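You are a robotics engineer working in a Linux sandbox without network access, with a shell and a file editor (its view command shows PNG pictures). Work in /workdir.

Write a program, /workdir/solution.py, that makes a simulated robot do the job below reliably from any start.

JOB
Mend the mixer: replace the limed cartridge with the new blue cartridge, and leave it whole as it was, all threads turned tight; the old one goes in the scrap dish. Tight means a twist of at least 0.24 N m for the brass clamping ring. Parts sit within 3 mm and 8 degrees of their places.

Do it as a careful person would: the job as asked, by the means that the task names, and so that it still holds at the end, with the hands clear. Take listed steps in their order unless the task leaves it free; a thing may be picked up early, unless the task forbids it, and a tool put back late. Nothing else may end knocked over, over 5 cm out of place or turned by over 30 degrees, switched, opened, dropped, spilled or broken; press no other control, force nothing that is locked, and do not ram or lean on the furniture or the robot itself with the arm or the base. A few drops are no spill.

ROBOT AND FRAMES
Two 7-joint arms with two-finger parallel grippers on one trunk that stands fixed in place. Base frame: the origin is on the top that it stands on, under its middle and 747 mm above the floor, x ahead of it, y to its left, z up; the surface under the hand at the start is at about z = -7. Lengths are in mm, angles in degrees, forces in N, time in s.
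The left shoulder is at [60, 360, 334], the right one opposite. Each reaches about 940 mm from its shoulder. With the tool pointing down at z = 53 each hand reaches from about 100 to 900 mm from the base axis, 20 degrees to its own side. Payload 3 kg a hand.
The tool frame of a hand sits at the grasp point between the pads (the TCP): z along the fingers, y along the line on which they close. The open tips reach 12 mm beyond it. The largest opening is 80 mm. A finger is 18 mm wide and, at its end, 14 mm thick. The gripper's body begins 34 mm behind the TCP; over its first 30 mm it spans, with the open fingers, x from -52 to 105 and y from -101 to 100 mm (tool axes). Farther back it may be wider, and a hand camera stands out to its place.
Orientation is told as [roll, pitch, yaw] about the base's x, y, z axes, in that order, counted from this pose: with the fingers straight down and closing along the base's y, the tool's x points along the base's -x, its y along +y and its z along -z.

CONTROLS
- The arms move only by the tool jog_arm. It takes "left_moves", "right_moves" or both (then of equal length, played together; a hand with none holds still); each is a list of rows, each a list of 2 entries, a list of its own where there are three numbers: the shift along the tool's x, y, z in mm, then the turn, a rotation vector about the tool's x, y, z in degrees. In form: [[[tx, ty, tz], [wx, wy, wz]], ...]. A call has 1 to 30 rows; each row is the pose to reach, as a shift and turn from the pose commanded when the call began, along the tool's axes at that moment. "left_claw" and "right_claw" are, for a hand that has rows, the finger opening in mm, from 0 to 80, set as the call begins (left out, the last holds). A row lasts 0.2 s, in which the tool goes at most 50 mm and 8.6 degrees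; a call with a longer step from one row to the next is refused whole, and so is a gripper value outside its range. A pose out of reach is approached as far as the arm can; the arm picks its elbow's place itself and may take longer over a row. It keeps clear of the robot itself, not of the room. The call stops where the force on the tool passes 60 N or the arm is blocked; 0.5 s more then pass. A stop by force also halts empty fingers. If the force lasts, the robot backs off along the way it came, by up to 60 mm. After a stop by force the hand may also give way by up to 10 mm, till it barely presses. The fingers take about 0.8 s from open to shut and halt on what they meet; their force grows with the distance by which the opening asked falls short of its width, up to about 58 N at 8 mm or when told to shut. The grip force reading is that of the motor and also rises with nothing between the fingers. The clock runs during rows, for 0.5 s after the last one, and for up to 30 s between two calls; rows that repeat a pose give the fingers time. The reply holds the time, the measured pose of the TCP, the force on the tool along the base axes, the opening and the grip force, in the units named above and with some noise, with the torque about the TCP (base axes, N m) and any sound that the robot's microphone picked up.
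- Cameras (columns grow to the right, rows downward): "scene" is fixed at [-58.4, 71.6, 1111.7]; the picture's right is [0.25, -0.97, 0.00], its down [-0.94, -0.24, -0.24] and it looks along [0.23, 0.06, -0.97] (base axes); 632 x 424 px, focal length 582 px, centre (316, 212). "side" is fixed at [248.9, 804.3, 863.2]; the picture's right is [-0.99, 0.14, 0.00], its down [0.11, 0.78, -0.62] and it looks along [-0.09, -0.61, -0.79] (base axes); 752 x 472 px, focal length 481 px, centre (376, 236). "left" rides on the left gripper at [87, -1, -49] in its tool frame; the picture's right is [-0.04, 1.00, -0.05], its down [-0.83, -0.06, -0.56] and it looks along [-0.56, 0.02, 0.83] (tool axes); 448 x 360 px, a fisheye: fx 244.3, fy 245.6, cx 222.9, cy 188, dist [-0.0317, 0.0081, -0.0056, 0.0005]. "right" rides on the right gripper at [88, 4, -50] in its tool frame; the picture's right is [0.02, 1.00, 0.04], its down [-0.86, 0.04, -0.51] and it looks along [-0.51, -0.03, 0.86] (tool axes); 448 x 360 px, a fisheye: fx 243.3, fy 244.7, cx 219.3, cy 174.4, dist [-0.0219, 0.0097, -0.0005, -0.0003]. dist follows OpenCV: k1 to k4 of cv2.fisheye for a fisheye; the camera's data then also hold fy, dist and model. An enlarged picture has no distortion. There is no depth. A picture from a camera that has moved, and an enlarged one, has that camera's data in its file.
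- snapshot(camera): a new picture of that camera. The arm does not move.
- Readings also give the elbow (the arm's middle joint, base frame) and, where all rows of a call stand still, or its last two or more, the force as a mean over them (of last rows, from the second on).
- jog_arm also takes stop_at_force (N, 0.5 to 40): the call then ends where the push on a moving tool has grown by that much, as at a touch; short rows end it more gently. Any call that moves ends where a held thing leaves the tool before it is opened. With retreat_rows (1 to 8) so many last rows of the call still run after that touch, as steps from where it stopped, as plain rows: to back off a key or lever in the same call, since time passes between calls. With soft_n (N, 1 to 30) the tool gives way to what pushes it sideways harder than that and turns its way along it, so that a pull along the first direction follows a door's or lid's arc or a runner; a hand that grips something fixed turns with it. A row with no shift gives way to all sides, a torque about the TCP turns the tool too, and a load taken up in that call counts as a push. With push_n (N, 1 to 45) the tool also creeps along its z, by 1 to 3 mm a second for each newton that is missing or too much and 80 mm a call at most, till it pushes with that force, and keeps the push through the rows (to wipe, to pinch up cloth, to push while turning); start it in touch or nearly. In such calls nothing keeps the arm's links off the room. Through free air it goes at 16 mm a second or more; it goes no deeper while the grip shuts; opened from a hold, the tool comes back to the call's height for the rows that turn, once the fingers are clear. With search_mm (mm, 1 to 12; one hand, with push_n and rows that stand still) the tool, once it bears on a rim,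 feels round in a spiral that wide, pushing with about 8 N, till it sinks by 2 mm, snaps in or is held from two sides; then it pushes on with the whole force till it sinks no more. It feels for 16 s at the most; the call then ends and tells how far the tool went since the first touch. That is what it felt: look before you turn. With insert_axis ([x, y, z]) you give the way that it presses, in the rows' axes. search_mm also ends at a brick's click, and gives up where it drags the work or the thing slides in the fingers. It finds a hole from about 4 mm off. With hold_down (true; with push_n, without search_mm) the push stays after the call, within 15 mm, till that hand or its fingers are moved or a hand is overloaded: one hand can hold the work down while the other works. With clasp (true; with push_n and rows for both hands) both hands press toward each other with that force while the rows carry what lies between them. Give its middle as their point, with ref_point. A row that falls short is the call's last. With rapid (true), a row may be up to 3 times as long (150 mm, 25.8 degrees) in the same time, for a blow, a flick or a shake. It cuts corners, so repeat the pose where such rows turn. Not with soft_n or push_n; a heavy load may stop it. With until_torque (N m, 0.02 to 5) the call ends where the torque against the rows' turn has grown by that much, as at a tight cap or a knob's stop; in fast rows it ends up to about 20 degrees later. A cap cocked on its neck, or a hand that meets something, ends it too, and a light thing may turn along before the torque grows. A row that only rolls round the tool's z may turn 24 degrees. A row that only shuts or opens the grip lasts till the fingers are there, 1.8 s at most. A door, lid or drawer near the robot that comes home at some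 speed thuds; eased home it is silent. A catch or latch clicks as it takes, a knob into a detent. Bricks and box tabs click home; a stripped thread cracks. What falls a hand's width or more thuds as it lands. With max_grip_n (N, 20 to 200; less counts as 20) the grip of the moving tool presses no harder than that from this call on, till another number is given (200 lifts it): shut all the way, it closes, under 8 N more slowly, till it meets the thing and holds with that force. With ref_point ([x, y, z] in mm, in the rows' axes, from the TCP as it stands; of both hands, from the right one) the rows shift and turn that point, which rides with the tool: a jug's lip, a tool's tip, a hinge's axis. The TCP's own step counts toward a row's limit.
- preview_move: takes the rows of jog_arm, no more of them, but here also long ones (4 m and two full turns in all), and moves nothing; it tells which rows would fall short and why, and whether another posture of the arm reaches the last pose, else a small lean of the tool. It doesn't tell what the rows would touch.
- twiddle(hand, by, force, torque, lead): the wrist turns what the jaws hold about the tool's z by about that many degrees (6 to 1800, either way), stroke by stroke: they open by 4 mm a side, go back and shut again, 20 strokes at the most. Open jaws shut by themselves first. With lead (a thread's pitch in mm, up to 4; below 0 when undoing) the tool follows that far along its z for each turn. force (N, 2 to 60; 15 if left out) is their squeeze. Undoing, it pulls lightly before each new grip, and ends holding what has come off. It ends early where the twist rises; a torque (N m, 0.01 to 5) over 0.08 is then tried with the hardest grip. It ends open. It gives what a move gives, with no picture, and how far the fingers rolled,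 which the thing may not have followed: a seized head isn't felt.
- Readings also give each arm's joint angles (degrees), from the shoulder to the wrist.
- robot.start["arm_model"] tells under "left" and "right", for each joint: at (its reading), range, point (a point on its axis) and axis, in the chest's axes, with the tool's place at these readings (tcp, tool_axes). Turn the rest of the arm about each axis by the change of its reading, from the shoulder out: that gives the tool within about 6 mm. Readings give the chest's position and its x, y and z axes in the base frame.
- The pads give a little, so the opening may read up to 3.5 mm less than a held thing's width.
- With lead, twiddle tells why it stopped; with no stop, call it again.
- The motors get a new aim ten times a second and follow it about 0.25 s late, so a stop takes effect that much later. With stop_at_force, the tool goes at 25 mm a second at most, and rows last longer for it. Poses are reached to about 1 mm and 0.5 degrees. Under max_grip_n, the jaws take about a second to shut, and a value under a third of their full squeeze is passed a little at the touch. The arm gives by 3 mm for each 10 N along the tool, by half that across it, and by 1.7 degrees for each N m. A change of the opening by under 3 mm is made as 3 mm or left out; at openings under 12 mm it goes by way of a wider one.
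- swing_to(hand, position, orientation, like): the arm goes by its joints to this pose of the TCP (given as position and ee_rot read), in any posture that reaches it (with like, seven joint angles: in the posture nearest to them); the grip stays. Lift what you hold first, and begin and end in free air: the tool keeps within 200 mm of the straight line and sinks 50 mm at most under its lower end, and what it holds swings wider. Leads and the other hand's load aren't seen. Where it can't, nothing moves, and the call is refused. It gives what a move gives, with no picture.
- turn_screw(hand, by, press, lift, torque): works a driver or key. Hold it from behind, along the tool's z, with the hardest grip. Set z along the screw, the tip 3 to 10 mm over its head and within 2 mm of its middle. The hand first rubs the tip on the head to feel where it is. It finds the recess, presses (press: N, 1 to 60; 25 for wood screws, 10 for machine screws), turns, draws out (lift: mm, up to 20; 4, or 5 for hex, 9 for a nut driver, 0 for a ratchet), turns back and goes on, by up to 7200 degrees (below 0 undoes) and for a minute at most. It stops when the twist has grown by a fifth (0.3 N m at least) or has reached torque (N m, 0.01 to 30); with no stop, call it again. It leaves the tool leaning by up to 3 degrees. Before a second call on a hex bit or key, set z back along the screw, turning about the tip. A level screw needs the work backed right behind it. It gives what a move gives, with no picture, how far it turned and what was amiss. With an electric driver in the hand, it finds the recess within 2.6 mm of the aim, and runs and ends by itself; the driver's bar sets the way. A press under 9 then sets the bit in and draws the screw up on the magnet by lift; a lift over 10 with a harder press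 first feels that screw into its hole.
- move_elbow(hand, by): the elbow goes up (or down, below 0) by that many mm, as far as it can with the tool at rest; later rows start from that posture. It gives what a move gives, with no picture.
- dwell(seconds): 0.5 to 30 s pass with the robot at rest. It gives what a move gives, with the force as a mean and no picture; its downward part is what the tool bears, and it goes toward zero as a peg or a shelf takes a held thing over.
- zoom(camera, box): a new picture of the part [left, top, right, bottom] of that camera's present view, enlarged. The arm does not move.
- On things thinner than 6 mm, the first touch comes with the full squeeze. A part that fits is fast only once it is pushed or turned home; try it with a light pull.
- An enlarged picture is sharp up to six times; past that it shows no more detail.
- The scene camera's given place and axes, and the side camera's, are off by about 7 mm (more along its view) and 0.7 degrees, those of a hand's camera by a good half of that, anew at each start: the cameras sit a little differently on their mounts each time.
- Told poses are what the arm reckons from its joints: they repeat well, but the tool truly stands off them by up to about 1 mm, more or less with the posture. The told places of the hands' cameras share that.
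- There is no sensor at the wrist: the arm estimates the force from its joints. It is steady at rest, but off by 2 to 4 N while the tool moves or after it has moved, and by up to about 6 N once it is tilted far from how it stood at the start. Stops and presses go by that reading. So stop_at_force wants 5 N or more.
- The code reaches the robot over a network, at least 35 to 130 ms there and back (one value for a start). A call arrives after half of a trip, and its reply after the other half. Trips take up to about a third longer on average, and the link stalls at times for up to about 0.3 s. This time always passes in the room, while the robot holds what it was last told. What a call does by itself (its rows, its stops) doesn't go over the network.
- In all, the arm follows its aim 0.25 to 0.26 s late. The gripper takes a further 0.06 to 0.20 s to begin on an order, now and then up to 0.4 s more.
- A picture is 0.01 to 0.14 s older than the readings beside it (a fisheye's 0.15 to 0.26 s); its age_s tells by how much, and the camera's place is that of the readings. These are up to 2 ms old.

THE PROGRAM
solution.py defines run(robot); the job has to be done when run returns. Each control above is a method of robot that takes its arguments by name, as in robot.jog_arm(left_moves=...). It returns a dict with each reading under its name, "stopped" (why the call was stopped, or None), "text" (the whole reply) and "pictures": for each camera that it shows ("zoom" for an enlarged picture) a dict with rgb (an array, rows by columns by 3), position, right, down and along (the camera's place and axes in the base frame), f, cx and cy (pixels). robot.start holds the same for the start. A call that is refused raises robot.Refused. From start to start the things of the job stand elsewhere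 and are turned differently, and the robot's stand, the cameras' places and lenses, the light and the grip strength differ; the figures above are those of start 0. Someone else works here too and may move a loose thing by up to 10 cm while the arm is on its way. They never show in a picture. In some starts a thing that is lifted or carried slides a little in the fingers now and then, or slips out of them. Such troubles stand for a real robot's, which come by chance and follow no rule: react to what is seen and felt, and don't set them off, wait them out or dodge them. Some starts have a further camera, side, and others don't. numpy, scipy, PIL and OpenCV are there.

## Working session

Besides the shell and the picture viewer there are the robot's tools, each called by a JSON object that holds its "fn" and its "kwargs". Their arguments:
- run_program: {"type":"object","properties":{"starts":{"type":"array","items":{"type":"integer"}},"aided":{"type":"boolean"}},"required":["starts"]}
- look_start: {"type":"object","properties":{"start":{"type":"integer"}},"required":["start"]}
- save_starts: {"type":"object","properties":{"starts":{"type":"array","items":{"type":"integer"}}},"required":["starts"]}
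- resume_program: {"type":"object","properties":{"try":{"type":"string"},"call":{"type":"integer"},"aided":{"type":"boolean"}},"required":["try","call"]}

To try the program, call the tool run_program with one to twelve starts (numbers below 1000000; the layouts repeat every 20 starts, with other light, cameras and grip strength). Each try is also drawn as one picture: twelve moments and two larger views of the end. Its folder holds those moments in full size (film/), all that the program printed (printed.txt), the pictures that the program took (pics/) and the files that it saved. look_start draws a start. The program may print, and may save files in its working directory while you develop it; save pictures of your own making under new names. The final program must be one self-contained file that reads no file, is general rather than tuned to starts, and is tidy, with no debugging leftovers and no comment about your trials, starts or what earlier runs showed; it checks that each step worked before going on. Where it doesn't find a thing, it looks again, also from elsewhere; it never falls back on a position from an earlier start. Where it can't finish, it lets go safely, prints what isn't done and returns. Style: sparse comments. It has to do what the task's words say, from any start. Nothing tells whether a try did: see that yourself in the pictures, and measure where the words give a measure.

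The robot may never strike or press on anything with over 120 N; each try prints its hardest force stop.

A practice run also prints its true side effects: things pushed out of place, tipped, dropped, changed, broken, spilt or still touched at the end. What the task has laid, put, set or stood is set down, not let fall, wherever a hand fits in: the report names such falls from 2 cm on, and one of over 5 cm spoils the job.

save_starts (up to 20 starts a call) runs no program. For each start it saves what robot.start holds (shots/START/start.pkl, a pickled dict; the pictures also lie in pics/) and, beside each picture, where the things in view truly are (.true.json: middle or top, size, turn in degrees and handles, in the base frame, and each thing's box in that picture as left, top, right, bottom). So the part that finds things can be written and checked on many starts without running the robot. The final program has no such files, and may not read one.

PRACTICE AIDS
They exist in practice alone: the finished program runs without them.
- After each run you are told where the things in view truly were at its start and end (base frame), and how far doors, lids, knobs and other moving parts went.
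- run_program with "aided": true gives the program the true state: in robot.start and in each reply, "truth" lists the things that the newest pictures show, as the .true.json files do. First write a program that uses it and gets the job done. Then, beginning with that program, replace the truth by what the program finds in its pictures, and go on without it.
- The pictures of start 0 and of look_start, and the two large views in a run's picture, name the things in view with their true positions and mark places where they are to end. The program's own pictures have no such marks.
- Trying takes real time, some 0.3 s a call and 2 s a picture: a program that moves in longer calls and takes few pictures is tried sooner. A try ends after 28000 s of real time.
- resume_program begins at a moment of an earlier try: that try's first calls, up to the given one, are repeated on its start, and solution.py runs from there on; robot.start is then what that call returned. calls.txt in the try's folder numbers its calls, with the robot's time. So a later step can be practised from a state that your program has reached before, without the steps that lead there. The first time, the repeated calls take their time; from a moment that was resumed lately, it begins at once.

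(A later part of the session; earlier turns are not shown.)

View /tmp/m.png

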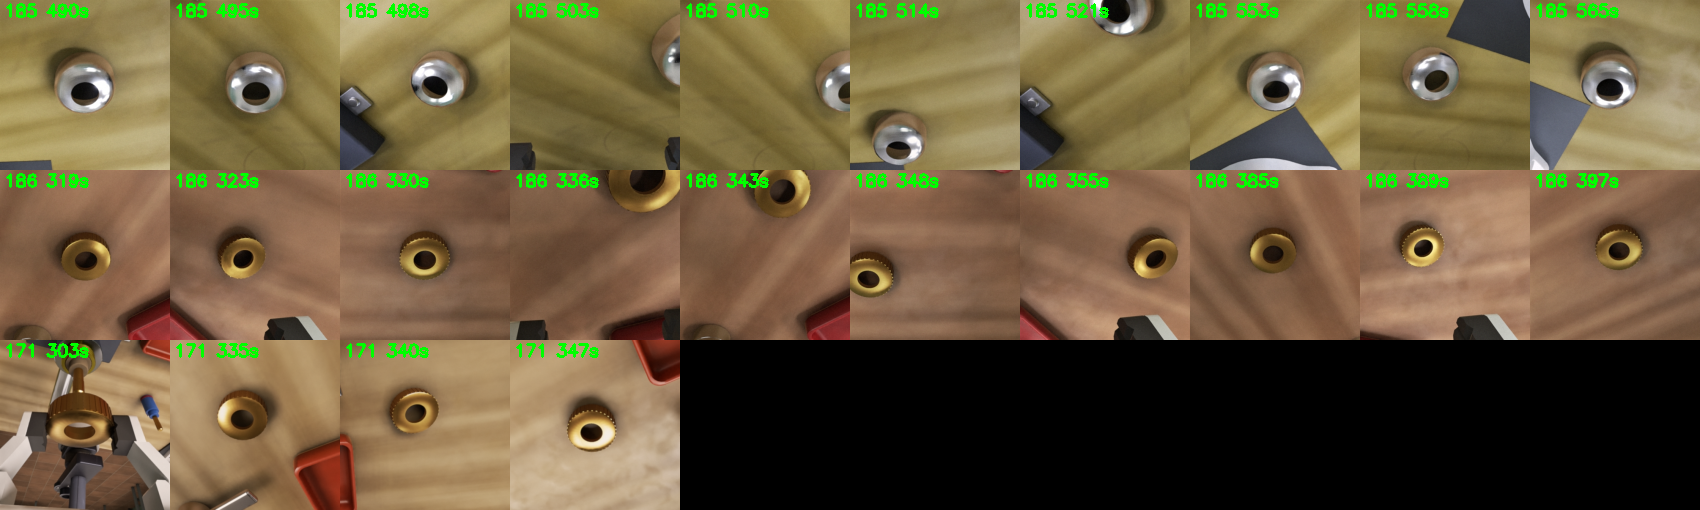

